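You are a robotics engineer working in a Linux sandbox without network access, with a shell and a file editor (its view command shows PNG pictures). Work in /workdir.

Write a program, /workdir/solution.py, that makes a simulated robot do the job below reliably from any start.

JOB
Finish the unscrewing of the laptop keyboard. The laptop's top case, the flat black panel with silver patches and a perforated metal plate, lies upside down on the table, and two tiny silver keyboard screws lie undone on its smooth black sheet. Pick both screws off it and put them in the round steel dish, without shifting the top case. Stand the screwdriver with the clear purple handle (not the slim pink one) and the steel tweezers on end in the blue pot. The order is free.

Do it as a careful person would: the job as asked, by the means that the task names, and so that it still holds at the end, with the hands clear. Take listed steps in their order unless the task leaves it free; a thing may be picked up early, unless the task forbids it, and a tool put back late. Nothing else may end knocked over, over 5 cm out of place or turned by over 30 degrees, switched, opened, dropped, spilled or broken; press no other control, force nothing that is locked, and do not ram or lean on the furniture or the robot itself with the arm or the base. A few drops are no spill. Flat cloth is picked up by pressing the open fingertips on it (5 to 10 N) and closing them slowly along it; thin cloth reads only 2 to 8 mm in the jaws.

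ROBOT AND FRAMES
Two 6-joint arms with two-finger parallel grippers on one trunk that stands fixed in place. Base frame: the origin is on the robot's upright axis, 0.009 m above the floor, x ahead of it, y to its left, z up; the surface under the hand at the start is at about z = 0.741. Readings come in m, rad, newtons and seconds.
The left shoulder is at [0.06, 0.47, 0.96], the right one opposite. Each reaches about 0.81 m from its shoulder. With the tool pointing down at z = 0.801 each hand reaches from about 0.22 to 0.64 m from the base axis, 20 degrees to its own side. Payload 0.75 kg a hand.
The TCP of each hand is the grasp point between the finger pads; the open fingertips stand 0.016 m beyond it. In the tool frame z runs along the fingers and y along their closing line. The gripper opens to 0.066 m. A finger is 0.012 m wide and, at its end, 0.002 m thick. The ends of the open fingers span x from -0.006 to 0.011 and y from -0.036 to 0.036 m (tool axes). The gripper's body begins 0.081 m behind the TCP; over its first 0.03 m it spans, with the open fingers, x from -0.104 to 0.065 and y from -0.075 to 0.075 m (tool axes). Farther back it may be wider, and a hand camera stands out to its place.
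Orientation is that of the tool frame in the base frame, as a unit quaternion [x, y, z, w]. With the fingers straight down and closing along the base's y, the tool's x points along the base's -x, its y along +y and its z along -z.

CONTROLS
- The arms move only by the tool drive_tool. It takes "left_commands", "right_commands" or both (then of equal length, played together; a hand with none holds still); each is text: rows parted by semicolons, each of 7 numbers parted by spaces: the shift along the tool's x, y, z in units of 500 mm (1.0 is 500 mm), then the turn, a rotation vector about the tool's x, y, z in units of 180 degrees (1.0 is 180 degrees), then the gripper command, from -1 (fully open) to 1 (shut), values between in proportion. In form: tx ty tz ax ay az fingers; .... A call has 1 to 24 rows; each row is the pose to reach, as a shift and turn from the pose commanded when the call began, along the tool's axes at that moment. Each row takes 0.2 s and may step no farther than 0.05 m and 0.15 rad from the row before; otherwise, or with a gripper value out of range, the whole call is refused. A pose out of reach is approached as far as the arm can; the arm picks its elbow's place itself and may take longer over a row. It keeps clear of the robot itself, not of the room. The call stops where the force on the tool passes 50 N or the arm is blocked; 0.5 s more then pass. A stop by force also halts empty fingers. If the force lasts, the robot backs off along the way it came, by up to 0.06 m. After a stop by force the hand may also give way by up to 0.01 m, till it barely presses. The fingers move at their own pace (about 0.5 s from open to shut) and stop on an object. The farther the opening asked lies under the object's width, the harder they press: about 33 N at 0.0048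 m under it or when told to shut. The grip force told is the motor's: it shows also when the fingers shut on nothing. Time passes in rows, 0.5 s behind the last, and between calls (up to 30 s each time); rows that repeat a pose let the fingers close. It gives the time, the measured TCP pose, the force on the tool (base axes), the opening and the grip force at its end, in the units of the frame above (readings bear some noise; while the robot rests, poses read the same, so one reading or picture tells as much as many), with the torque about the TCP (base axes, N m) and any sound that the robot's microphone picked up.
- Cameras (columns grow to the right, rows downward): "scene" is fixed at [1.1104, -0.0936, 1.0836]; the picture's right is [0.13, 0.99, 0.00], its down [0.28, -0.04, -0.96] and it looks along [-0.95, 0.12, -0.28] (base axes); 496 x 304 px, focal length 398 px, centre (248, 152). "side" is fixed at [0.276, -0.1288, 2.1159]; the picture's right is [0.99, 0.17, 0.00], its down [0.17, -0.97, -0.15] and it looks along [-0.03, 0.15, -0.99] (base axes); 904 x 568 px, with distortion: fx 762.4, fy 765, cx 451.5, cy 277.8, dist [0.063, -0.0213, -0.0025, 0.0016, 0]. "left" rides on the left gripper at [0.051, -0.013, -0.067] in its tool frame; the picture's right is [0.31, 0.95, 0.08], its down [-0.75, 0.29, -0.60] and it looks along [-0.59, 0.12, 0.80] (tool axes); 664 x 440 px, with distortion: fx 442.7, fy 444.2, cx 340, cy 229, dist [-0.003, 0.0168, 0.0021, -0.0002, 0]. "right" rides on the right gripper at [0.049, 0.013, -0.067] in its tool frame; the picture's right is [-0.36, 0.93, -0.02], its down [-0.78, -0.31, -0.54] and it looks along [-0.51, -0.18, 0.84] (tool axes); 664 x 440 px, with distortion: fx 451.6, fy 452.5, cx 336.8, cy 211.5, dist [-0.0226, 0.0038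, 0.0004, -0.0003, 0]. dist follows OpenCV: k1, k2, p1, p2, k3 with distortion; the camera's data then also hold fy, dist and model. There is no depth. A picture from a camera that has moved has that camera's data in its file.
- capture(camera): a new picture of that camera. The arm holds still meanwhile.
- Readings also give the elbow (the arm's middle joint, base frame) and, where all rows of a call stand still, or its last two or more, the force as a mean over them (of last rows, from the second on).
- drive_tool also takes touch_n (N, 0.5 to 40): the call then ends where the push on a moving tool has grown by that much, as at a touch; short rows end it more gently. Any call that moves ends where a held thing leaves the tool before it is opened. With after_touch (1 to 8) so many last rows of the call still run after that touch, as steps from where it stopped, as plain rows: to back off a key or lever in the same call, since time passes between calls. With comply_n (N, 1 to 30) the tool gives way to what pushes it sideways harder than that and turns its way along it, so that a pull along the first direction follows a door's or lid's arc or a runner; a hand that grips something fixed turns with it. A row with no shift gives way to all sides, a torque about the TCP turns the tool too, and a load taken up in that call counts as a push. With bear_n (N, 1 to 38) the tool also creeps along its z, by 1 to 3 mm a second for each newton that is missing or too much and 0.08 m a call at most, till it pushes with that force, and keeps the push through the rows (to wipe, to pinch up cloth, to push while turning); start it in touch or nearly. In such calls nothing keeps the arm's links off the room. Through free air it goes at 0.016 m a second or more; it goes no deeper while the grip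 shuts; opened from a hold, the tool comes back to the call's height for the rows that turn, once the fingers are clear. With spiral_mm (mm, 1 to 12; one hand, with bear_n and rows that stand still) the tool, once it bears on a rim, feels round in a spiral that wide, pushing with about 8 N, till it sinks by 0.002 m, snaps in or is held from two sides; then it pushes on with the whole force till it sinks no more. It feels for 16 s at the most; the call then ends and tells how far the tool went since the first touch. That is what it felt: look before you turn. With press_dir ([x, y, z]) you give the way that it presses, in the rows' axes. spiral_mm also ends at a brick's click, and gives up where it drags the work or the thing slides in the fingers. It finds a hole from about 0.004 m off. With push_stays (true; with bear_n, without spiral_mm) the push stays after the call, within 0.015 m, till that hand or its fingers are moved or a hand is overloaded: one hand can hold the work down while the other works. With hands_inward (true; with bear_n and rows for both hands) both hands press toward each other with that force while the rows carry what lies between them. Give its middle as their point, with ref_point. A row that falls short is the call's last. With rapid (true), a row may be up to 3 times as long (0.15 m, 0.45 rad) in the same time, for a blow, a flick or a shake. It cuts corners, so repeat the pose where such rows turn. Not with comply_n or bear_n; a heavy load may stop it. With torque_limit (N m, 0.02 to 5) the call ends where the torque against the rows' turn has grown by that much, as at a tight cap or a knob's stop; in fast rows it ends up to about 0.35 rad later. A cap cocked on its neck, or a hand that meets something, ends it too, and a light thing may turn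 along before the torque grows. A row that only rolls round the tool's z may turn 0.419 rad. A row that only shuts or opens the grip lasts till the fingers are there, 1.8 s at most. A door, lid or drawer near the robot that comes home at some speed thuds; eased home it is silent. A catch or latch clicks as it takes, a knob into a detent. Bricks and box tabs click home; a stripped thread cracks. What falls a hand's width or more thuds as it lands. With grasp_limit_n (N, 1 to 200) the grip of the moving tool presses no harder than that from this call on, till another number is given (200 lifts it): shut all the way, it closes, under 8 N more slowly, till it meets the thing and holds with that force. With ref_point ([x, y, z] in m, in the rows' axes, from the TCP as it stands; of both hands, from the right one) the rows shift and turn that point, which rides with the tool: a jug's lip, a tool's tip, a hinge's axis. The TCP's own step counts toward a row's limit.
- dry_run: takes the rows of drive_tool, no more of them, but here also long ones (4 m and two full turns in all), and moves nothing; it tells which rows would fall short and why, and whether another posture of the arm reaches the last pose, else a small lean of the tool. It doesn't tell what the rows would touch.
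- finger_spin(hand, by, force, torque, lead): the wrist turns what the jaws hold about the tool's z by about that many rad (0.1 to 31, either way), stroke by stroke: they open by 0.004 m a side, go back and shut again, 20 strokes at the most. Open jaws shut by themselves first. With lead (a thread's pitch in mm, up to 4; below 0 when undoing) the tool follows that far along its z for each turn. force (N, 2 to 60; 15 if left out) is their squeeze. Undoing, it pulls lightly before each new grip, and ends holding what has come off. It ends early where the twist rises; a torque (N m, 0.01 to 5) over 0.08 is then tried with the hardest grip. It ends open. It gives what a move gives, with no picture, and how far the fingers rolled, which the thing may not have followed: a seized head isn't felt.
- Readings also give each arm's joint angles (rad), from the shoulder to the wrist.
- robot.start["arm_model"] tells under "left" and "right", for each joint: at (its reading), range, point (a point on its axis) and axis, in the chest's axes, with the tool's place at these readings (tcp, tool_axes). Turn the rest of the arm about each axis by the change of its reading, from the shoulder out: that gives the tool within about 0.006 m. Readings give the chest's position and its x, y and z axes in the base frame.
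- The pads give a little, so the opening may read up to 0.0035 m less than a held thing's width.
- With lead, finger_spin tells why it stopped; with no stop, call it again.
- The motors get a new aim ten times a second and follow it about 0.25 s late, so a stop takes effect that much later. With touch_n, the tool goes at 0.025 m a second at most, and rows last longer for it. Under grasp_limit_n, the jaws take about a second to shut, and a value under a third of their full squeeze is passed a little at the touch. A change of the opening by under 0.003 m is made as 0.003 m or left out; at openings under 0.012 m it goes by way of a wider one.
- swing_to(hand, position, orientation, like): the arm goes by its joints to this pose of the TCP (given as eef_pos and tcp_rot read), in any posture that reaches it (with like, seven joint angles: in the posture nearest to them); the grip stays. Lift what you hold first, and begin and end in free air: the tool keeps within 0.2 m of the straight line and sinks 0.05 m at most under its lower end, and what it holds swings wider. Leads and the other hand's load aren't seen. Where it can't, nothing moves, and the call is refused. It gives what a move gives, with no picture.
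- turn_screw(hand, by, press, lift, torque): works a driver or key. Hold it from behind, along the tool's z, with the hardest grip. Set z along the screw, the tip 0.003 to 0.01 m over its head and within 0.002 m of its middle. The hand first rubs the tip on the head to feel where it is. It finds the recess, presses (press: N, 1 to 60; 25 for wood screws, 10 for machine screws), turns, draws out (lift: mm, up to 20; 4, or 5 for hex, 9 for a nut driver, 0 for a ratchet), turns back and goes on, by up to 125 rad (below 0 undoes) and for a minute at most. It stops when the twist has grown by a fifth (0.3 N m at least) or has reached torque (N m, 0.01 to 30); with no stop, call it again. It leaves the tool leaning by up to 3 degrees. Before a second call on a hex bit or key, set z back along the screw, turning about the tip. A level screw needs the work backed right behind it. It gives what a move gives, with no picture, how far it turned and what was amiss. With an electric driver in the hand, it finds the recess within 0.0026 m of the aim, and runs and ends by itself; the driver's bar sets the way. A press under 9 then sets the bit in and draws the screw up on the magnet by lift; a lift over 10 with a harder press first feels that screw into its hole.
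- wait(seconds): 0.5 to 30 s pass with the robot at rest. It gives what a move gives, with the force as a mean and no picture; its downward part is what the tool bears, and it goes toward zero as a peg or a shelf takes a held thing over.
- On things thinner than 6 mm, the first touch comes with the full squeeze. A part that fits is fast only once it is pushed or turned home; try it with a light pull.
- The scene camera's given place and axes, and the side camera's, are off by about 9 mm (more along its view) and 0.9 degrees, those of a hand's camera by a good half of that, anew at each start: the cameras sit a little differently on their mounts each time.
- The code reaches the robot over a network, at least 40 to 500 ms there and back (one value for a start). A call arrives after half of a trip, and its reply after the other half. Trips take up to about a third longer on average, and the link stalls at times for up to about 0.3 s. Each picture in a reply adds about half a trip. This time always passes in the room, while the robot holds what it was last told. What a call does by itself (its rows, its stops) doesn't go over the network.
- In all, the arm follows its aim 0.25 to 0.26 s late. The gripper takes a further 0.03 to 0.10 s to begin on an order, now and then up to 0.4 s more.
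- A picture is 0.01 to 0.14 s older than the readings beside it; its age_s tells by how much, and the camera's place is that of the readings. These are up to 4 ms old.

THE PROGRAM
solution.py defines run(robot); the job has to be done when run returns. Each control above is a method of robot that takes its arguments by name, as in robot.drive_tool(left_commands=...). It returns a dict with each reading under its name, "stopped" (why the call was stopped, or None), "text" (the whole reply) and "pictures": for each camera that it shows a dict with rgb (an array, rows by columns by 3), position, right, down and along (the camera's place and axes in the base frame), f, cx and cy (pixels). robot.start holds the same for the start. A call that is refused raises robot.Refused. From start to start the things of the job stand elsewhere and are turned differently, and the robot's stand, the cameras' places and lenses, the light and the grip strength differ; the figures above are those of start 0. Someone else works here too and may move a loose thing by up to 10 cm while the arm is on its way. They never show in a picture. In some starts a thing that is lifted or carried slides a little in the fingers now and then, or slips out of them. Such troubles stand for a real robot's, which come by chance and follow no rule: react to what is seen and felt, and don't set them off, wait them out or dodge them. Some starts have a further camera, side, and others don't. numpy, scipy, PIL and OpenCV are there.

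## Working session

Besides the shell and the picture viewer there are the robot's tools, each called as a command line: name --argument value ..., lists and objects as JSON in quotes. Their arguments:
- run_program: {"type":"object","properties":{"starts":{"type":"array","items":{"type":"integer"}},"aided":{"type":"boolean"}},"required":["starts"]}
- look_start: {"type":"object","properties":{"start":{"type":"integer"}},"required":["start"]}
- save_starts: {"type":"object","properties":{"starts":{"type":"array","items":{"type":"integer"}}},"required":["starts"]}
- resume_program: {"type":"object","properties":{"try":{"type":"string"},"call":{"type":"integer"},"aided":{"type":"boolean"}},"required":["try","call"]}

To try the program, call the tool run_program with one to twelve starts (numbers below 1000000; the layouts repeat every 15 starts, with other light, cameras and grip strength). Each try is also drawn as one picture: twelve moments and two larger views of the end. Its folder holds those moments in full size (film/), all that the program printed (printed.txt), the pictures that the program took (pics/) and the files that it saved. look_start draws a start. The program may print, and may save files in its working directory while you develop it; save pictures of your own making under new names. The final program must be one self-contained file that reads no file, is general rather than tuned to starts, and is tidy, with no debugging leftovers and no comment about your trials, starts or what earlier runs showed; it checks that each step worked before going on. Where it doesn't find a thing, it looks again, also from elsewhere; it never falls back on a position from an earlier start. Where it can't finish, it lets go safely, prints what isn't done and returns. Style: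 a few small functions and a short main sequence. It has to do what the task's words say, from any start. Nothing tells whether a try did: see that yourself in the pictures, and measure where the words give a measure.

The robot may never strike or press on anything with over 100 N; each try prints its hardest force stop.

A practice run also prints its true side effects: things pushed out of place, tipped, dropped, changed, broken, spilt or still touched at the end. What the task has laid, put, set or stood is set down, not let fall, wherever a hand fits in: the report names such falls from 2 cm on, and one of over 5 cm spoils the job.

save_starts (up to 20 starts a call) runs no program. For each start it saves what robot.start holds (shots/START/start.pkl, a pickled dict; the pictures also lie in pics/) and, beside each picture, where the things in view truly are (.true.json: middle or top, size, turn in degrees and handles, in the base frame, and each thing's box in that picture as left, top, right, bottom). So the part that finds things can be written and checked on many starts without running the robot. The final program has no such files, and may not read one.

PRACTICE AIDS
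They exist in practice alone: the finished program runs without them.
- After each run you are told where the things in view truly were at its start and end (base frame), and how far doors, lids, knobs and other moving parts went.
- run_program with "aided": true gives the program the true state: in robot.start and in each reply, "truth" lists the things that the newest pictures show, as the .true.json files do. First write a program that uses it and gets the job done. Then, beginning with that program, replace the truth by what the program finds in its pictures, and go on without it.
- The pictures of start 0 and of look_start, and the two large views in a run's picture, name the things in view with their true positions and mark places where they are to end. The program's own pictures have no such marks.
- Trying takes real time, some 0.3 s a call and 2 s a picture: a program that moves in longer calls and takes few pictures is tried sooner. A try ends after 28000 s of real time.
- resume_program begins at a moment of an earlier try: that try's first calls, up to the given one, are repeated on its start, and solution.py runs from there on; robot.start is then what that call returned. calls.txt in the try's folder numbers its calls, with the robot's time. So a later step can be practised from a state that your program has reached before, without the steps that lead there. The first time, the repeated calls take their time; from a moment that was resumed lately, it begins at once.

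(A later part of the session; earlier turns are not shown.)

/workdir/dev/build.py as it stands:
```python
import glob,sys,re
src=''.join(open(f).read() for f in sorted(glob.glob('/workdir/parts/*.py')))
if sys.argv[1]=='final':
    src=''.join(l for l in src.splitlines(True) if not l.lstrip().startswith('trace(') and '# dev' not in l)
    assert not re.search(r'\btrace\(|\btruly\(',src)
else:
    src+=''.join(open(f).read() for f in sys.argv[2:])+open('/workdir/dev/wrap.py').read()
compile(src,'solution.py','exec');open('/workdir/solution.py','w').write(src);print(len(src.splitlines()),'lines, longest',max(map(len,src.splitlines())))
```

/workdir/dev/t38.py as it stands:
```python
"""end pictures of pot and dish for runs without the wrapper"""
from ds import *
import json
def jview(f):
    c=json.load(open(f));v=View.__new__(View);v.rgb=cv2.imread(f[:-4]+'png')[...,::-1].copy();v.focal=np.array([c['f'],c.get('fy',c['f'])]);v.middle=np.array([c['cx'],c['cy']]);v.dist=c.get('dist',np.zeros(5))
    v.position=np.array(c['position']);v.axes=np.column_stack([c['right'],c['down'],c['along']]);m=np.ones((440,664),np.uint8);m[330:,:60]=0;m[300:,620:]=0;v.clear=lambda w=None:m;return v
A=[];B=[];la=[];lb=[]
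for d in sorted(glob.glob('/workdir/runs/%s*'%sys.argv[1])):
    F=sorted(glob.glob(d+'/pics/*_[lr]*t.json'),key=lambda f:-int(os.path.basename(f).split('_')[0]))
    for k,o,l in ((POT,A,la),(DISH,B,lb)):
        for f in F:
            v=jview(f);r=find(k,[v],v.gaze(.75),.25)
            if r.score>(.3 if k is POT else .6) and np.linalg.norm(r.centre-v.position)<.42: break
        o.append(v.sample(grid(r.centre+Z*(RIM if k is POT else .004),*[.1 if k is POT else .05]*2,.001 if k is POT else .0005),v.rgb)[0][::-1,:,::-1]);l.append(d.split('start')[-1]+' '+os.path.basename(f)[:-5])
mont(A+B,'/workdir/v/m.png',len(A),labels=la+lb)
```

run_program --starts '[116,117,118,119,120,121,122,123]'

```text
start 116: the program ran to its end; ended at 458 s after 312 calls; force stops 0; side effects: none; picture: runs/026_start116/film.png
truly, at the start (base frame, m): steel screw dish middle [0.539, -0.503, 0.77], turned 44.0 degrees; clear purple screwdriver middle [0.723, -0.276, 0.764], turned 49.0 degrees; blue tool pot middle [0.801, -0.525, 0.802], turned -101.0 degrees; steel tweezers middle [0.657, -0.718, 0.76], turned 6.0 degrees
truly, at the end (base frame, m): steel screw dish middle [0.539, -0.505, 0.77], turned 44.0 degrees; clear purple screwdriver middle [0.811, -0.529, 0.817], turned -161.0 degrees; blue tool pot middle [0.801, -0.525, 0.802], turned -101.0 degrees; steel tweezers middle [0.795, -0.528, 0.812], turned -8.0 degrees; old laptop keyboard middle [0.422, -0.702, 0.762], turned -130.0 degrees
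truly, parts that move: touchpad ribbon fold turns from 0 (shut) to 80 (open) degrees: -0 at the start, -0.5 to -0 on the way, -0.5 at the end; silver foil tape turns from 0 (shut) to 150 (open) degrees: -0 at the start, -0 to -0 on the way, -0 at the end; keyboard ribbon fold turns from 0 (shut) to 80 (open) degrees: -1.6 at the start, -2.4 to -1.6 on the way, -2.4 at the end; touchpad ribbon root turns from 0 (shut) to 80 (open) degrees: -0.5 at the start, -1 to -0.5 on the way, -1 at the end; keyboard ribbon root turns from 0 (shut) to 80 (open) degrees: -1.8 at the start, -2.5 to -1.8 on the way, -2.5 at the end; keyboard ribbon end turns from 0 (shut) to 80 (open) degrees: -0 at the start, -0.3 to -0 on the way, -0.3 at the end; touchpad ribbon end turns from 0 (shut) to 80 (open) degrees: -0 at the start, -0.1 to -0 on the way, -0.1 at the end; tweezer leaf turns from 0 (shut) to 3 (open) degrees: -0 at the start, -0 to 0.5 on the way, -0 at the end
tweezers into the pot: the tool has been moved
Done.

start 117: the program ran to its end; ended at 476 s after 374 calls; force stops 0; side effects: none; picture: runs/026_start117/film.png
truly, at the start (base frame, m): steel screw dish middle [0.307, 0.041, 0.758], turned 41.0 degrees; clear purple screwdriver middle [0.49, 0.292, 0.751], turned 55.0 degrees; blue tool pot middle [0.453, 0.104, 0.789], turned -124.0 degrees; steel tweezers middle [0.544, -0.2, 0.747], turned -166.0 degrees; touchpad ribbon end middle [0.407, -0.143, 0.761], turned to -0.0 degrees (shut 0.0, open 80.0); touchpad ribbon fold middle [0.393, -0.16, 0.757], turned to -0.0 degrees (shut 0.0, open 80.0); keyboard ribbon end middle [0.422, -0.218, 0.768], turned to -0.0 degrees (shut 0.0, open 80.0); keyboard ribbon fold middle [0.407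, -0.219, 0.762], turned to -1.6 degrees (shut 0.0, open 80.0); old laptop keyboard middle [0.325, -0.223, 0.749], turned -96.0 degrees; touchpad ribbon root middle [0.4, -0.187, 0.754], turned to -0.5 degrees (shut 0.0, open 80.0); keyboard ribbon root middle [0.396, -0.22, 0.758], turned to -1.8 degrees (shut 0.0, open 80.0); laptop top case middle [0.332, -0.223, 0.751], turned -96.0 degrees; silver foil tape middle [0.355, -0.247, 0.753], turned to -0.0 degrees (shut 0.0, open 150.0); left laptop speaker middle [0.619, 0.137, 0.753], turned -41.0 degrees; tweezer leaf middle [0.549, -0.199, 0.751], turned to -0.0 degrees (shut 0.0, open 3.0); memory module middle [0.659, 0.154, 0.754], turned -41.0 degrees
truly, at the end (base frame, m): keyboard screw middle [0.31, 0.053, 0.752], turned 14.0 degrees; steel screw dish middle [0.31, 0.041, 0.758], turned 41.0 degrees; keyboard screw middle [0.31, 0.031, 0.752], turned 138.0 degrees; clear purple screwdriver middle [0.456, 0.094, 0.804], turned 146.0 degrees; blue tool pot middle [0.454, 0.104, 0.789], turned -124.0 degrees; steel tweezers middle [0.458, 0.108, 0.8], turned -116.0 degrees; silver foil tape middle [0.355, -0.247, 0.753], turned to -0.0 degrees (shut 0.0, open 150.0)
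truly, parts that move: touchpad ribbon end turns from 0 (shut) to 80 (open) degrees: -0 at the start, -0 to -0 on the way, -0 at the end; touchpad ribbon fold turns from 0 (shut) to 80 (open) degrees: -0 at the start, -0.3 to -0 on the way, -0.3 at the end; keyboard ribbon end turns from 0 (shut) to 80 (open) degrees: -0 at the start, -0.2 to -0 on the way, -0.2 at the end; keyboard ribbon fold turns from 0 (shut) to 80 (open) degrees: -1.6 at the start, -2.1 to -1.6 on the way, -2.1 at the end; touchpad ribbon root turns from 0 (shut) to 80 (open) degrees: -0.5 at the start, -0.8 to -0.5 on the way, -0.8 at the end; keyboard ribbon root turns from 0 (shut) to 80 (open) degrees: -1.8 at the start, -2.2 to -1.8 on the way, -2.2 at the end; silver foil tape turns from 0 (shut) to 150 (open) degrees: -0 at the start, -0 to -0 on the way, -0 at the end; tweezer leaf turns from 0 (shut) to 3 (open) degrees: -0 at the start, -0 to 1.9 on the way, -0 at the end
Done.

start 118: the program ran to its end; ended at 472 s after 371 calls; force stops 0; side effects: none; picture: runs/026_start118/film.png
truly, at the start (base frame, m): steel screw dish middle [0.445, 0.067, 0.762], turned -79.0 degrees; clear purple screwdriver middle [0.461, 0.203, 0.756], turned 129.0 degrees; blue tool pot middle [0.62, 0.166, 0.793], turned 119.0 degrees; steel tweezers middle [0.599, -0.158, 0.751], turned 100.0 degrees; old laptop keyboard middle [0.406, -0.196, 0.754], turned -97.0 degrees; laptop top case middle [0.413, -0.195, 0.755], turned -97.0 degrees; silver foil tape middle [0.436, -0.22, 0.757], turned to -0.0 degrees (shut 0.0, open 150.0); keyboard ribbon root middle [0.477, -0.193, 0.762], turned to -1.8 degrees (shut 0.0, open 80.0); keyboard ribbon fold middle [0.488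, -0.193, 0.767], turned to -1.6 degrees (shut 0.0, open 80.0); touchpad ribbon fold middle [0.475, -0.134, 0.761], turned to -0.0 degrees (shut 0.0, open 80.0); touchpad ribbon root middle [0.482, -0.161, 0.759], turned to -0.5 degrees (shut 0.0, open 80.0); keyboard ribbon end middle [0.503, -0.192, 0.772], turned to -0.0 degrees (shut 0.0, open 80.0); touchpad ribbon end middle [0.49, -0.117, 0.766], turned to -0.0 degrees (shut 0.0, open 80.0); tweezer leaf middle [0.6, -0.163, 0.756], turned to -0.0 degrees (shut 0.0, open 3.0)
truly, at the end (base frame, m): steel screw dish middle [0.443, 0.069, 0.762], turned -79.0 degrees; clear purple screwdriver middle [0.622, 0.154, 0.809], turned 149.0 degrees; blue tool pot middle [0.62, 0.166, 0.793], turned 119.0 degrees; steel tweezers middle [0.629, 0.163, 0.805], turned 149.0 degrees
truly, parts that move: silver foil tape turns from 0 (shut) to 150 (open) degrees: -0 at the start, -0 to -0 on the way, -0 at the end; keyboard ribbon root turns from 0 (shut) to 80 (open) degrees: -1.8 at the start, -2.5 to -1.8 on the way, -2.5 at the end; keyboard ribbon fold turns from 0 (shut) to 80 (open) degrees: -1.6 at the start, -2.3 to -1.6 on the way, -2.3 at the end; touchpad ribbon fold turns from 0 (shut) to 80 (open) degrees: -0 at the start, -0.4 to -0 on the way, -0.4 at the end; touchpad ribbon root turns from 0 (shut) to 80 (open) degrees: -0.5 at the start, -0.9 to -0.5 on the way, -0.9 at the end; keyboard ribbon end turns from 0 (shut) to 80 (open) degrees: -0 at the start, -0.2 to -0 on the way, -0.2 at the end; touchpad ribbon end turns from 0 (shut) to 80 (open) degrees: -0 at the start, -0.1 to -0 on the way, -0.1 at the end; tweezer leaf turns from 0 (shut) to 3 (open) degrees: -0 at the start, -0 to 2.1 on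 the way, -0 at the end
Done.

start 119: the program ran to its end; ended at 501 s after 385 calls; force stops 1, the hardest at 55 N; side effects: none; picture: runs/026_start119/film.png
truly, at the start (base frame, m): steel screw dish middle [0.259, 0.068, 0.764], turned -82.0 degrees; clear purple screwdriver middle [0.306, 0.185, 0.758], turned -161.0 degrees; blue tool pot middle [0.446, 0.144, 0.795], turned 174.0 degrees; steel tweezers middle [0.5, -0.055, 0.753], turned -79.0 degrees; touchpad ribbon end middle [0.374, -0.103, 0.767], turned to -0.0 degrees (shut 0.0, open 80.0); touchpad ribbon fold middle [0.362, -0.122, 0.763], turned to -0.0 degrees (shut 0.0, open 80.0); keyboard ribbon end middle [0.4, -0.175, 0.774], turned to -0.0 degrees (shut 0.0, open 80.0); touchpad ribbon root middle [0.374, -0.148, 0.761], turned to -0.5 degrees (shut 0.0, open 80.0); keyboard ribbon fold middle [0.386, -0.178, 0.769], turned to -1.6 degrees (shut 0.0, open 80.0); keyboard ribbon root middle [0.375, -0.18, 0.764], turned to -1.8 degrees (shut 0.0, open 80.0); laptop top case middle [0.312, -0.193, 0.757], turned -87.0 degrees; silver foil tape middle [0.339, -0.214, 0.759], turned to -0.0 degrees (shut 0.0, open 150.0); old laptop keyboard middle [0.305, -0.194, 0.755], turned -87.0 degrees; tweezer leaf middle [0.499, -0.05, 0.757], turned to -0.0 degrees (shut 0.0, open 3.0); left laptop speaker middle [0.536, 0.249, 0.759], turned -71.0 degrees; right laptop speaker middle [0.567, 0.133, 0.759], turned -71.0 degrees
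truly, at the end (base frame, m): keyboard screw middle [0.258, 0.081, 0.758], turned -71.0 degrees; steel screw dish middle [0.259, 0.068, 0.764], turned -82.0 degrees; keyboard screw middle [0.26, 0.056, 0.758], turned 112.0 degrees; clear purple screwdriver middle [0.452, 0.138, 0.81], turned 163.0 degrees; blue tool pot middle [0.446, 0.144, 0.795], turned 174.0 degrees; steel tweezers middle [0.457, 0.146, 0.807], turned -109.0 degrees
truly, parts that move: touchpad ribbon end turns from 0 (shut) to 80 (open) degrees: -0 at the start, -0 to -0 on the way, -0 at the end; touchpad ribbon fold turns from 0 (shut) to 80 (open) degrees: -0 at the start, -0.2 to -0 on the way, -0.2 at the end; keyboard ribbon end turns from 0 (shut) to 80 (open) degrees: -0 at the start, -0.1 to -0 on the way, -0.1 at the end; touchpad ribbon root turns from 0 (shut) to 80 (open) degrees: -0.5 at the start, -0.7 to -0.5 on the way, -0.7 at the end; keyboard ribbon fold turns from 0 (shut) to 80 (open) degrees: -1.6 at the start, -1.9 to -1.6 on the way, -1.9 at the end; keyboard ribbon root turns from 0 (shut) to 80 (open) degrees: -1.8 at the start, -2.1 to -1.8 on the way, -2.1 at the end; silver foil tape turns from 0 (shut) to 150 (open) degrees: -0 at the start, -0 to -0 on the way, -0 at the end; tweezer leaf turns from 0 (shut) to 3 (open) degrees: -0 at the start, -0 to 0.6 on the way, -0 at the end
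tweezers into the pot: stopped (left hand): the force on the tool passed its limit at 55 N (the readings are from after the stop); the commanded pose is now the measured one
Done.

start 120: the program ran to its end; ended at 480 s after 351 calls; force stops 0; side effects: none; picture: runs/026_start120/film.png
truly, at the start (base frame, m): steel screw dish middle [0.303, 0.1, 0.752], turned -54.0 degrees; keyboard screw middle [0.274, -0.179, 0.748], turned 78.0 degrees; clear purple screwdriver middle [0.244, 0.242, 0.746], turned -50.0 degrees; blue tool pot middle [0.48, 0.105, 0.784], turned -110.0 degrees; steel tweezers middle [0.521, -0.175, 0.742], turned -3.0 degrees; old laptop keyboard middle [0.337, -0.203, 0.744], turned -83.0 degrees; touchpad ribbon fold middle [0.389, -0.127, 0.751], turned to -0.0 degrees (shut 0.0, open 80.0); touchpad ribbon end middle [0.4, -0.107, 0.756], turned to -0.0 degrees (shut 0.0, open 80.0); right laptop speaker middle [0.579, 0.163, 0.748], turned -91.0 degrees; laptop top case middle [0.343, -0.201, 0.745], turned -83.0 degrees; touchpad ribbon root middle [0.402, -0.152, 0.749], turned to -0.5 degrees (shut 0.0, open 80.0); keyboard ribbon fold middle [0.416, -0.181, 0.757], turned to -1.6 degrees (shut 0.0, open 80.0); keyboard ribbon root middle [0.405, -0.184, 0.752], turned to -1.8 degrees (shut 0.0, open 80.0); keyboard ribbon end middle [0.43, -0.177, 0.762], turned to -0.0 degrees (shut 0.0, open 80.0); silver foil tape middle [0.371, -0.22, 0.747], turned to -0.0 degrees (shut 0.0, open 150.0); left laptop speaker middle [0.588, 0.283, 0.748], turned -91.0 degrees
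truly, at the end (base frame, m): steel screw dish middle [0.303, 0.1, 0.752], turned -54.0 degrees; keyboard screw middle [0.301, 0.087, 0.747], turned 162.0 degrees; clear purple screwdriver middle [0.487, 0.1, 0.799], turned 121.0 degrees; blue tool pot middle [0.48, 0.105, 0.784], turned -110.0 degrees; steel tweezers middle [0.496, 0.124, 0.803], turned -134.0 degrees
truly, parts that move: touchpad ribbon fold turns from 0 (shut) to 80 (open) degrees: -0 at the start, -0.3 to -0 on the way, -0.3 at the end; touchpad ribbon end turns from 0 (shut) to 80 (open) degrees: -0 at the start, -0 to -0 on the way, -0 at the end; touchpad ribbon root turns from 0 (shut) to 80 (open) degrees: -0.5 at the start, -0.8 to -0.5 on the way, -0.8 at the end; keyboard ribbon fold turns from 0 (shut) to 80 (open) degrees: -1.6 at the start, -2.1 to -1.6 on the way, -2.1 at the end; keyboard ribbon root turns from 0 (shut) to 80 (open) degrees: -1.8 at the start, -2.2 to -1.8 on the way, -2.2 at the end; keyboard ribbon end turns from 0 (shut) to 80 (open) degrees: -0 at the start, -0.2 to -0 on the way, -0.2 at the end; silver foil tape turns from 0 (shut) to 150 (open) degrees: -0 at the start, -0 to -0 on the way, -0 at the end; laptop screen lid turns from 0 (shut) to 130 (open) degrees: 94.2 at the start, 94.2 to 94.2 on the way, 94.2 at the end
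tweezers into the pot: the tool has been moved
Done.

start 121: the program ran to its end; ended at 500 s after 371 calls; force stops 0; side effects: none; picture: runs/026_start121/film.png
truly, at the start (base frame, m): keyboard screw middle [0.288, -0.095, 0.754], turned -69.0 degrees; steel screw dish middle [0.272, 0.087, 0.759], turned 16.0 degrees; clear purple screwdriver middle [0.416, 0.321, 0.752], turned -19.0 degrees; blue tool pot middle [0.465, 0.079, 0.79], turned 78.0 degrees; steel tweezers middle [0.617, -0.159, 0.748], turned 14.0 degrees; touchpad ribbon end middle [0.416, -0.103, 0.762], turned to -0.0 degrees (shut 0.0, open 80.0); touchpad ribbon fold middle [0.403, -0.12, 0.758], turned to -0.0 degrees (shut 0.0, open 80.0); touchpad ribbon root middle [0.413, -0.147, 0.755], turned to -0.5 degrees (shut 0.0, open 80.0); keyboard ribbon end middle [0.438, -0.175, 0.769], turned to -0.0 degrees (shut 0.0, open 80.0); keyboard ribbon fold middle [0.423, -0.178, 0.763], turned to -1.6 degrees (shut 0.0, open 80.0); keyboard ribbon root middle [0.412, -0.179, 0.759], turned to -1.8 degrees (shut 0.0, open 80.0); old laptop keyboard middle [0.342, -0.19, 0.75], turned -90.0 degrees; laptop top case middle [0.349, -0.189, 0.751], turned -90.0 degrees; silver foil tape middle [0.374, -0.211, 0.753], turned to -0.0 degrees (shut 0.0, open 150.0); tweezer leaf middle [0.612, -0.16, 0.752], turned to -0.0 degrees (shut 0.0, open 3.0); yellow-capped precision screwdriver middle [0.679, -0.056, 0.752], turned 17.0 degrees
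truly, at the end (base frame, m): steel screw dish middle [0.272, 0.087, 0.759], turned 16.0 degrees; keyboard screw middle [0.272, 0.075, 0.753], turned 64.0 degrees; clear purple screwdriver middle [0.467, 0.069, 0.805], turned 143.0 degrees; blue tool pot middle [0.465, 0.079, 0.79], turned 78.0 degrees; steel tweezers middle [0.468, 0.084, 0.8], turned -117.0 degrees
truly, parts that move: touchpad ribbon end turns from 0 (shut) to 80 (open) degrees: -0 at the start, -0.1 to -0 on the way, -0.1 at the end; touchpad ribbon fold turns from 0 (shut) to 80 (open) degrees: -0 at the start, -0.4 to -0 on the way, -0.4 at the end; touchpad ribbon root turns from 0 (shut) to 80 (open) degrees: -0.5 at the start, -0.9 to -0.5 on the way, -0.9 at the end; keyboard ribbon end turns from 0 (shut) to 80 (open) degrees: -0 at the start, -0.2 to -0 on the way, -0.2 at the end; keyboard ribbon fold turns from 0 (shut) to 80 (open) degrees: -1.6 at the start, -2.2 to -1.6 on the way, -2.2 at the end; keyboard ribbon root turns from 0 (shut) to 80 (open) degrees: -1.8 at the start, -2.3 to -1.8 on the way, -2.3 at the end; silver foil tape turns from 0 (shut) to 150 (open) degrees: -0 at the start, -0 to -0 on the way, -0 at the end; tweezer leaf turns from 0 (shut) to 3 (open) degrees: -0 at the start, -0 to 0.1 on the way, -0 at the end
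Done.

start 122: the program ran to its end; ended at 650 s after 416 calls; force stops 0; side effects: none; picture: runs/026_start122/film.png
truly, at the start (base frame, m): keyboard screw middle [0.28, -0.129, 0.751], turned -92.0 degrees; steel screw dish middle [0.364, 0.03, 0.755], turned -113.0 degrees; keyboard screw middle [0.264, -0.181, 0.751], turned 89.0 degrees; clear purple screwdriver middle [0.387, 0.295, 0.749], turned 56.0 degrees; blue tool pot middle [0.428, 0.16, 0.786], turned 129.0 degrees; steel tweezers middle [0.523, -0.023, 0.744], turned -5.0 degrees; touchpad ribbon end middle [0.408, -0.135, 0.759], turned to -0.0 degrees (shut 0.0, open 80.0); touchpad ribbon fold middle [0.394, -0.152, 0.754], turned to -0.0 degrees (shut 0.0, open 80.0); old laptop keyboard middle [0.329, -0.218, 0.747], turned -93.0 degrees; tweezer leaf middle [0.518, -0.022, 0.749], turned to -0.0 degrees (shut 0.0, open 3.0); touchpad ribbon root middle [0.402, -0.179, 0.752], turned to -0.5 degrees (shut 0.0, open 80.0); laptop top case middle [0.336, -0.218, 0.748], turned -93.0 degrees; keyboard ribbon fold middle [0.411, -0.211, 0.76], turned to -1.6 degrees (shut 0.0, open 80.0); keyboard ribbon root middle [0.4, -0.212, 0.755], turned to -1.8 degrees (shut 0.0, open 80.0); keyboard ribbon end middle [0.426, -0.209, 0.765], turned to -0.0 degrees (shut 0.0, open 80.0); silver foil tape middle [0.361, -0.241, 0.75], turned to -0.0 degrees (shut 0.0, open 150.0)
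truly, at the end (base frame, m): keyboard screw middle [0.363, 0.034, 0.749], turned 95.0 degrees; steel screw dish middle [0.362, 0.022, 0.755], turned -114.0 degrees; clear purple screwdriver middle [0.43, 0.149, 0.801], turned 142.0 degrees; blue tool pot middle [0.428, 0.16, 0.786], turned 129.0 degrees; steel tweezers middle [0.41, 0.143, 0.807], turned 67.0 degrees
truly, parts that move: touchpad ribbon end turns from 0 (shut) to 80 (open) degrees: -0 at the start, -0 to -0 on the way, -0 at the end; touchpad ribbon fold turns from 0 (shut) to 80 (open) degrees: -0 at the start, -0.3 to -0 on the way, -0.3 at the end; tweezer leaf turns from 0 (shut) to 3 (open) degrees: -0 at the start, -0 to 0.5 on the way, -0 at the end; touchpad ribbon root turns from 0 (shut) to 80 (open) degrees: -0.5 at the start, -0.8 to -0.5 on the way, -0.8 at the end; keyboard ribbon fold turns from 0 (shut) to 80 (open) degrees: -1.6 at the start, -2.1 to -1.6 on the way, -2.1 at the end; keyboard ribbon root turns from 0 (shut) to 80 (open) degrees: -1.8 at the start, -2.3 to -1.8 on the way, -2.3 at the end; keyboard ribbon end turns from 0 (shut) to 80 (open) degrees: -0 at the start, -0.2 to -0 on the way, -0.2 at the end; silver foil tape turns from 0 (shut) to 150 (open) degrees: -0 at the start, -0 to -0 on the way, -0 at the end
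tweezers into the pot: the tool has been moved
tweezers into the pot: the place is out of reach
tweezers into the pot: stopped in row 7 (right hand): the held thing left the tool; the commanded pose is now the measured one
Done.

start 123: the program ran to its end; ended at 394 s after 309 calls; force stops 0; side effects: none; picture: runs/026_start123/film.png
truly, at the start (base frame, m): steel screw dish middle [0.26, -0.882, 0.771], turned -68.0 degrees; clear purple screwdriver middle [0.393, -0.708, 0.765], turned 106.0 degrees; blue tool pot middle [0.426, -0.911, 0.802], turned 160.0 degrees; steel tweezers middle [0.196, -1.054, 0.76], turned -41.0 degrees; old laptop keyboard middle [0.007, -0.803, 0.763], turned -174.0 degrees; touchpad ribbon fold middle [0.082, -0.856, 0.77], turned to -0.0 degrees (shut 0.0, open 80.0); touchpad ribbon end middle [0.101, -0.867, 0.775], turned to -0.0 degrees (shut 0.0, open 80.0); laptop top case middle [0.009, -0.809, 0.764], turned -174.0 degrees; keyboard ribbon fold middle [0.027, -0.882, 0.776], turned to -1.6 degrees (shut 0.0, open 80.0); keyboard ribbon end middle [0.031, -0.896, 0.781], turned to -0.0 degrees (shut 0.0, open 80.0); touchpad ribbon root middle [0.057, -0.868, 0.768], turned to -0.5 degrees (shut 0.0, open 80.0); keyboard ribbon root middle [0.025, -0.871, 0.771], turned to -1.8 degrees (shut 0.0, open 80.0); silver foil tape middle [-0.011, -0.837, 0.766], turned to -0.0 degrees (shut 0.0, open 150.0)
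truly, at the end (base frame, m): steel screw dish middle [0.26, -0.882, 0.771], turned -68.0 degrees; clear purple screwdriver middle [0.432, -0.913, 0.821], turned 96.0 degrees; blue tool pot middle [0.426, -0.911, 0.802], turned 160.0 degrees; steel tweezers middle [0.422, -0.921, 0.814], turned 128.0 degrees
truly, parts that move: touchpad ribbon fold turns from 0 (shut) to 80 (open) degrees: -0 at the start, -0.3 to -0 on the way, -0.3 at the end; touchpad ribbon end turns from 0 (shut) to 80 (open) degrees: -0 at the start, -0.1 to -0 on the way, -0.1 at the end; keyboard ribbon fold turns from 0 (shut) to 80 (open) degrees: -1.6 at the start, -2.1 to -1.6 on the way, -2.1 at the end; keyboard ribbon end turns from 0 (shut) to 80 (open) degrees: -0 at the start, -0.2 to -0 on the way, -0.2 at the end; touchpad ribbon root turns from 0 (shut) to 80 (open) degrees: -0.5 at the start, -0.9 to -0.5 on the way, -0.9 at the end; keyboard ribbon root turns from 0 (shut) to 80 (open) degrees: -1.8 at the start, -2.3 to -1.8 on the way, -2.3 at the end; silver foil tape turns from 0 (shut) to 150 (open) degrees: -0 at the start, -0 to -0 on the way, -0 at the end; tweezer leaf turns from 0 (shut) to 3 (open) degrees: -0 at the start, -0 to 1.3 on the way, -0 at the end
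Done.
```

```bash
cd /workdir && cp solution.py final_v1.py && cd dev && python3 t38.py 026; sed -n '235,330p' ../runs/026_start119/calls.txt | cut -c1-150 | grep -v drive_tool
```

```text
235 278.8 s wait
236 278.9 s capture
238 285.3 s swing_to
239 287.4 s swing_to
240 289.6 s swing_to
241 290.6 s swing_to
242 291.9 s wait
244 294.5 s capture
258 309.2 s swing_to
259 310.3 s swing_to
260 311.1 s swing_to
261 312.2 s swing_to
262 313.4 s wait
277 332.4 s swing_to
278 333.8 s swing_to
279 335.2 s swing_to
280 336.4 s wait
281 339.1 s swing_to
282 340.3 s wait
283 340.4 s capture
284 342.2 s swing_to
285 343.4 s wait
286 343.5 s capture
288 354.9 s swing_to
289 355.8 s swing_to
290 357.2 s wait
292 359.6 s capture
307 374.4 s swing_to
308 376.0 s swing_to
309 377.6 s swing_to
310 378.4 s swing_to
311 379.6 s wait
313 382.1 s capture
315 384.5 s capture
317 387.6 s capture
321 396.2 s swing_to
322 397.9 s swing_to
323 399.1 s wait
324 399.2 s capture
326 410.5 s swing_to
327 412.2 s swing_to
328 413.5 s wait
329 415.9 s swing_to
330 417.1 s wait
```

View /workdir/v/m.png

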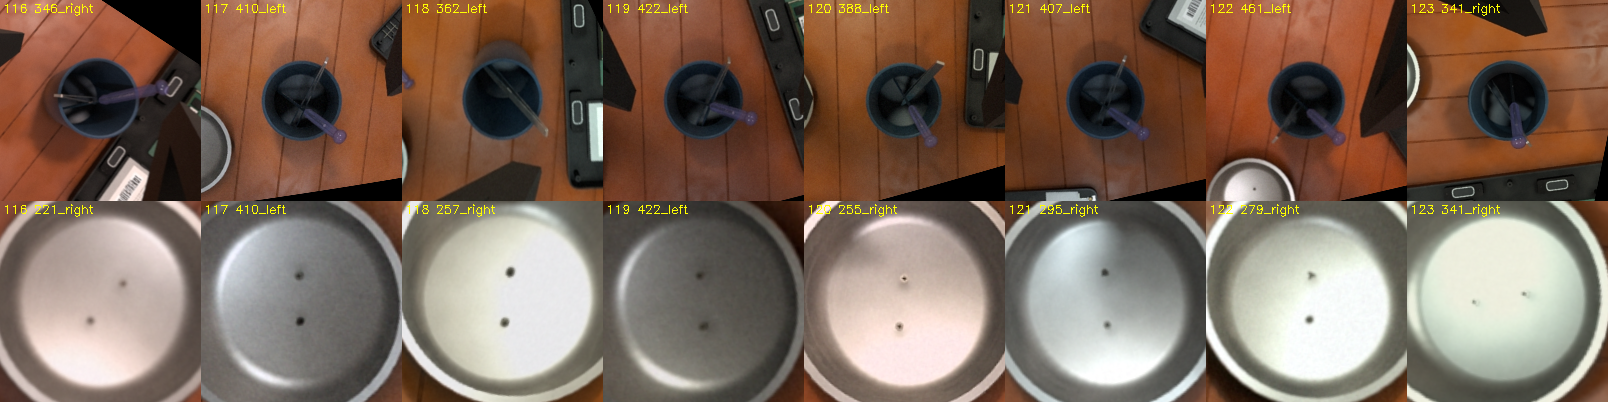

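View /workdir/runs/026_start119/film.png

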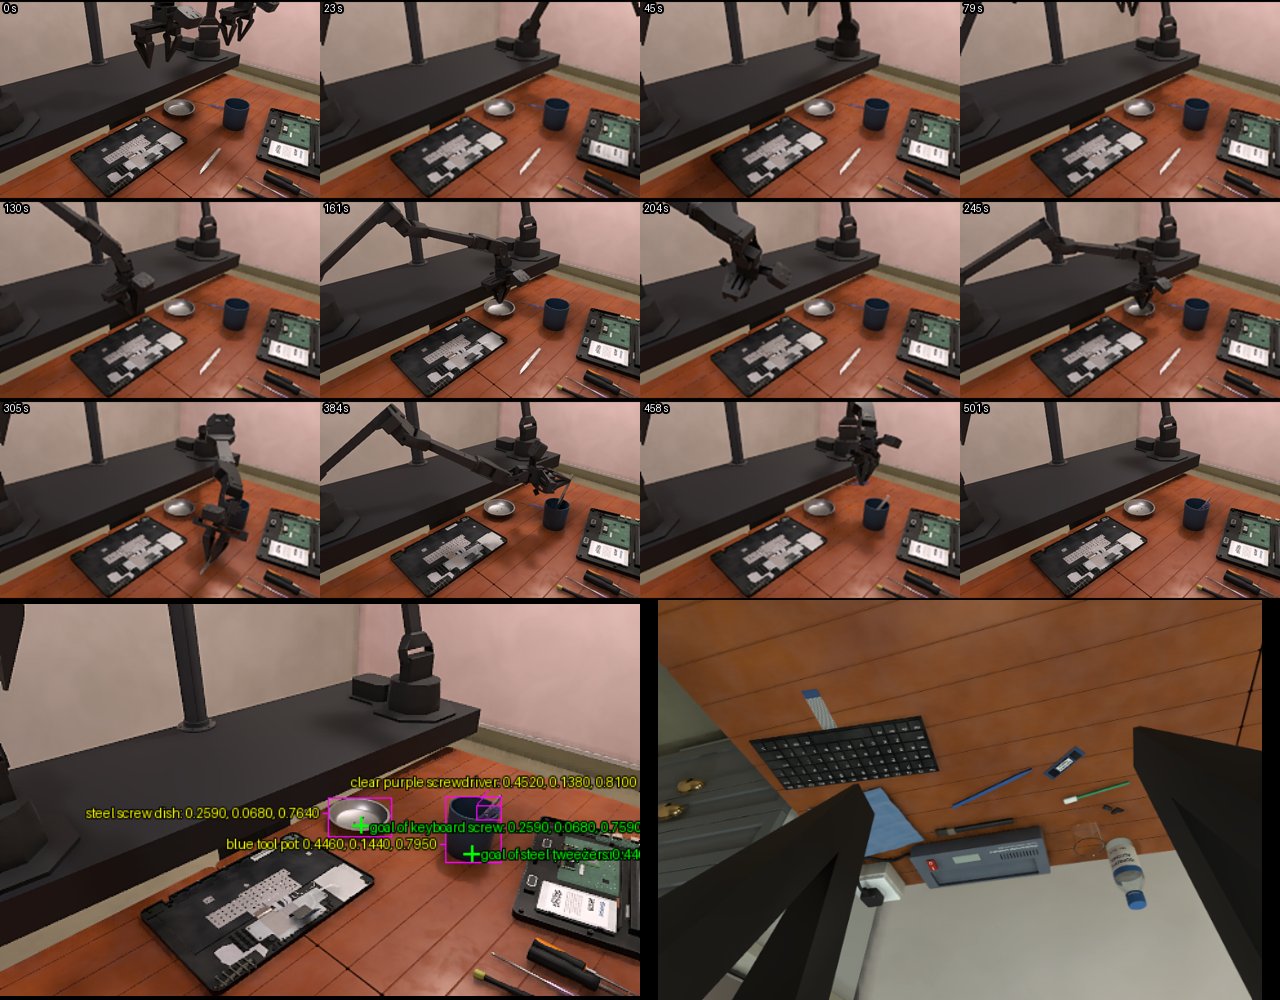

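```bash
cd /workdir && cat > solution.py <<'EOF'
def run(robot):
    s = robot.start
    print({k: s[k] for k in ("t", "stopped", "left_eef_pos", "left_joint angles", "left_ft_force", "left_ft_torque", "left_width")})
    robot.capture(camera="scene"); robot.capture(camera="left")
EOF
```

```text
(no output)
```

resume_program --try "026_start119" --call 259

```text
start 119: the program ran to its end; ended at 310 s after 2 calls; force stops 1, the hardest at 55 N; side effects: tweezers is still touched; tweezers leaf is still touched; picture: runs/027_start119/film.png
truly, at the start (base frame, m): steel screw dish middle [0.259, 0.068, 0.764], turned -82.0 degrees; clear purple screwdriver middle [0.306, 0.185, 0.758], turned -161.0 degrees; blue tool pot middle [0.446, 0.144, 0.795], turned 174.0 degrees; steel tweezers middle [0.5, -0.055, 0.753], turned -79.0 degrees; touchpad ribbon end middle [0.374, -0.103, 0.767], turned to -0.0 degrees (shut 0.0, open 80.0); touchpad ribbon fold middle [0.362, -0.122, 0.763], turned to -0.0 degrees (shut 0.0, open 80.0); keyboard ribbon end middle [0.4, -0.175, 0.774], turned to -0.0 degrees (shut 0.0, open 80.0); touchpad ribbon root middle [0.374, -0.148, 0.761], turned to -0.5 degrees (shut 0.0, open 80.0); keyboard ribbon fold middle [0.386, -0.178, 0.769], turned to -1.6 degrees (shut 0.0, open 80.0); keyboard ribbon root middle [0.375, -0.18, 0.764], turned to -1.8 degrees (shut 0.0, open 80.0); laptop top case middle [0.312, -0.193, 0.757], turned -87.0 degrees; silver foil tape middle [0.339, -0.214, 0.759], turned to -0.0 degrees (shut 0.0, open 150.0); old laptop keyboard middle [0.305, -0.194, 0.755], turned -87.0 degrees; tweezer leaf middle [0.499, -0.05, 0.757], turned to -0.0 degrees (shut 0.0, open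 3.0); left laptop speaker middle [0.536, 0.249, 0.759], turned -71.0 degrees; right laptop speaker middle [0.567, 0.133, 0.759], turned -71.0 degrees
truly, at the end (base frame, m): steel screw dish middle [0.259, 0.068, 0.764], turned -82.0 degrees; clear purple screwdriver middle [0.306, 0.185, 0.758], turned -161.0 degrees; blue tool pot middle [0.446, 0.144, 0.795], turned 174.0 degrees; steel tweezers middle [0.522, -0.075, 0.98], turned -81.0 degrees; tweezer leaf middle [0.52, -0.069, 0.983], turned to 0.2 degrees (shut 0.0, open 3.0); keyboard ribbon end middle [0.4, -0.175, 0.774], turned to -0.1 degrees (shut 0.0, open 80.0); yellow-capped precision screwdriver middle [0.653, -0.071, 0.758], turned 14.0 degrees; touchpad ribbon end middle [0.374, -0.103, 0.767], turned to -0.0 degrees (shut 0.0, open 80.0); keyboard ribbon fold middle [0.386, -0.178, 0.768], turned to -1.9 degrees (shut 0.0, open 80.0); touchpad ribbon fold middle [0.362, -0.122, 0.763], turned to -0.2 degrees (shut 0.0, open 80.0); touchpad ribbon root middle [0.374, -0.148, 0.761], turned to -0.7 degrees (shut 0.0, open 80.0); keyboard ribbon root middle [0.375, -0.18, 0.764], turned to -2.1 degrees (shut 0.0, open 80.0); long black and orange screwdriver middle [0.703, 0.021, 0.76], turned 5.0 degrees; thick black screwdriver middle [0.699, 0.004, 0.762], turned 9.0 degrees; slim pink screwdriver middle [0.662, -0.03, 0.756], turned -173.0 degrees; right laptop speaker middle [0.567, 0.133, 0.759], turned -71.0 degrees
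truly, parts that move: touchpad ribbon end turns from 0 (shut) to 80 (open) degrees: -0 at the start, -0 to -0 on the way, -0 at the end; touchpad ribbon fold turns from 0 (shut) to 80 (open) degrees: -0 at the start, -0.2 to -0 on the way, -0.2 at the end; keyboard ribbon end turns from 0 (shut) to 80 (open) degrees: -0 at the start, -0.1 to -0 on the way, -0.1 at the end; touchpad ribbon root turns from 0 (shut) to 80 (open) degrees: -0.5 at the start, -0.7 to -0.5 on the way, -0.7 at the end; keyboard ribbon fold turns from 0 (shut) to 80 (open) degrees: -1.6 at the start, -1.9 to -1.6 on the way, -1.9 at the end; keyboard ribbon root turns from 0 (shut) to 80 (open) degrees: -1.8 at the start, -2.1 to -1.8 on the way, -2.1 at the end; silver foil tape turns from 0 (shut) to 150 (open) degrees: -0 at the start, -0 to -0 on the way, -0 at the end; tweezer leaf turns from 0 (shut) to 3 (open) degrees: -0 at the start, -0 to 0.2 on the way, 0.2 at the end
{'t': 310.3, 'stopped': None, 'left_eef_pos': [0.5196, -0.0762, 0.9987], 'left_joint angles': [0.785, 0.869, 0.0, 0.651, 0.433, 0.812, -0.838], 'left_ft_force': [14.0, -14.4, -0.6], 'left_ft_torque': [0.07, 0.07, -0.02], 'left_width': 0.0075}
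```

```bash
cd /workdir && python3 dev/build.py final && cmp solution.py final_v1.py && echo same
```

```text
1073 lines, longest 137
same
```

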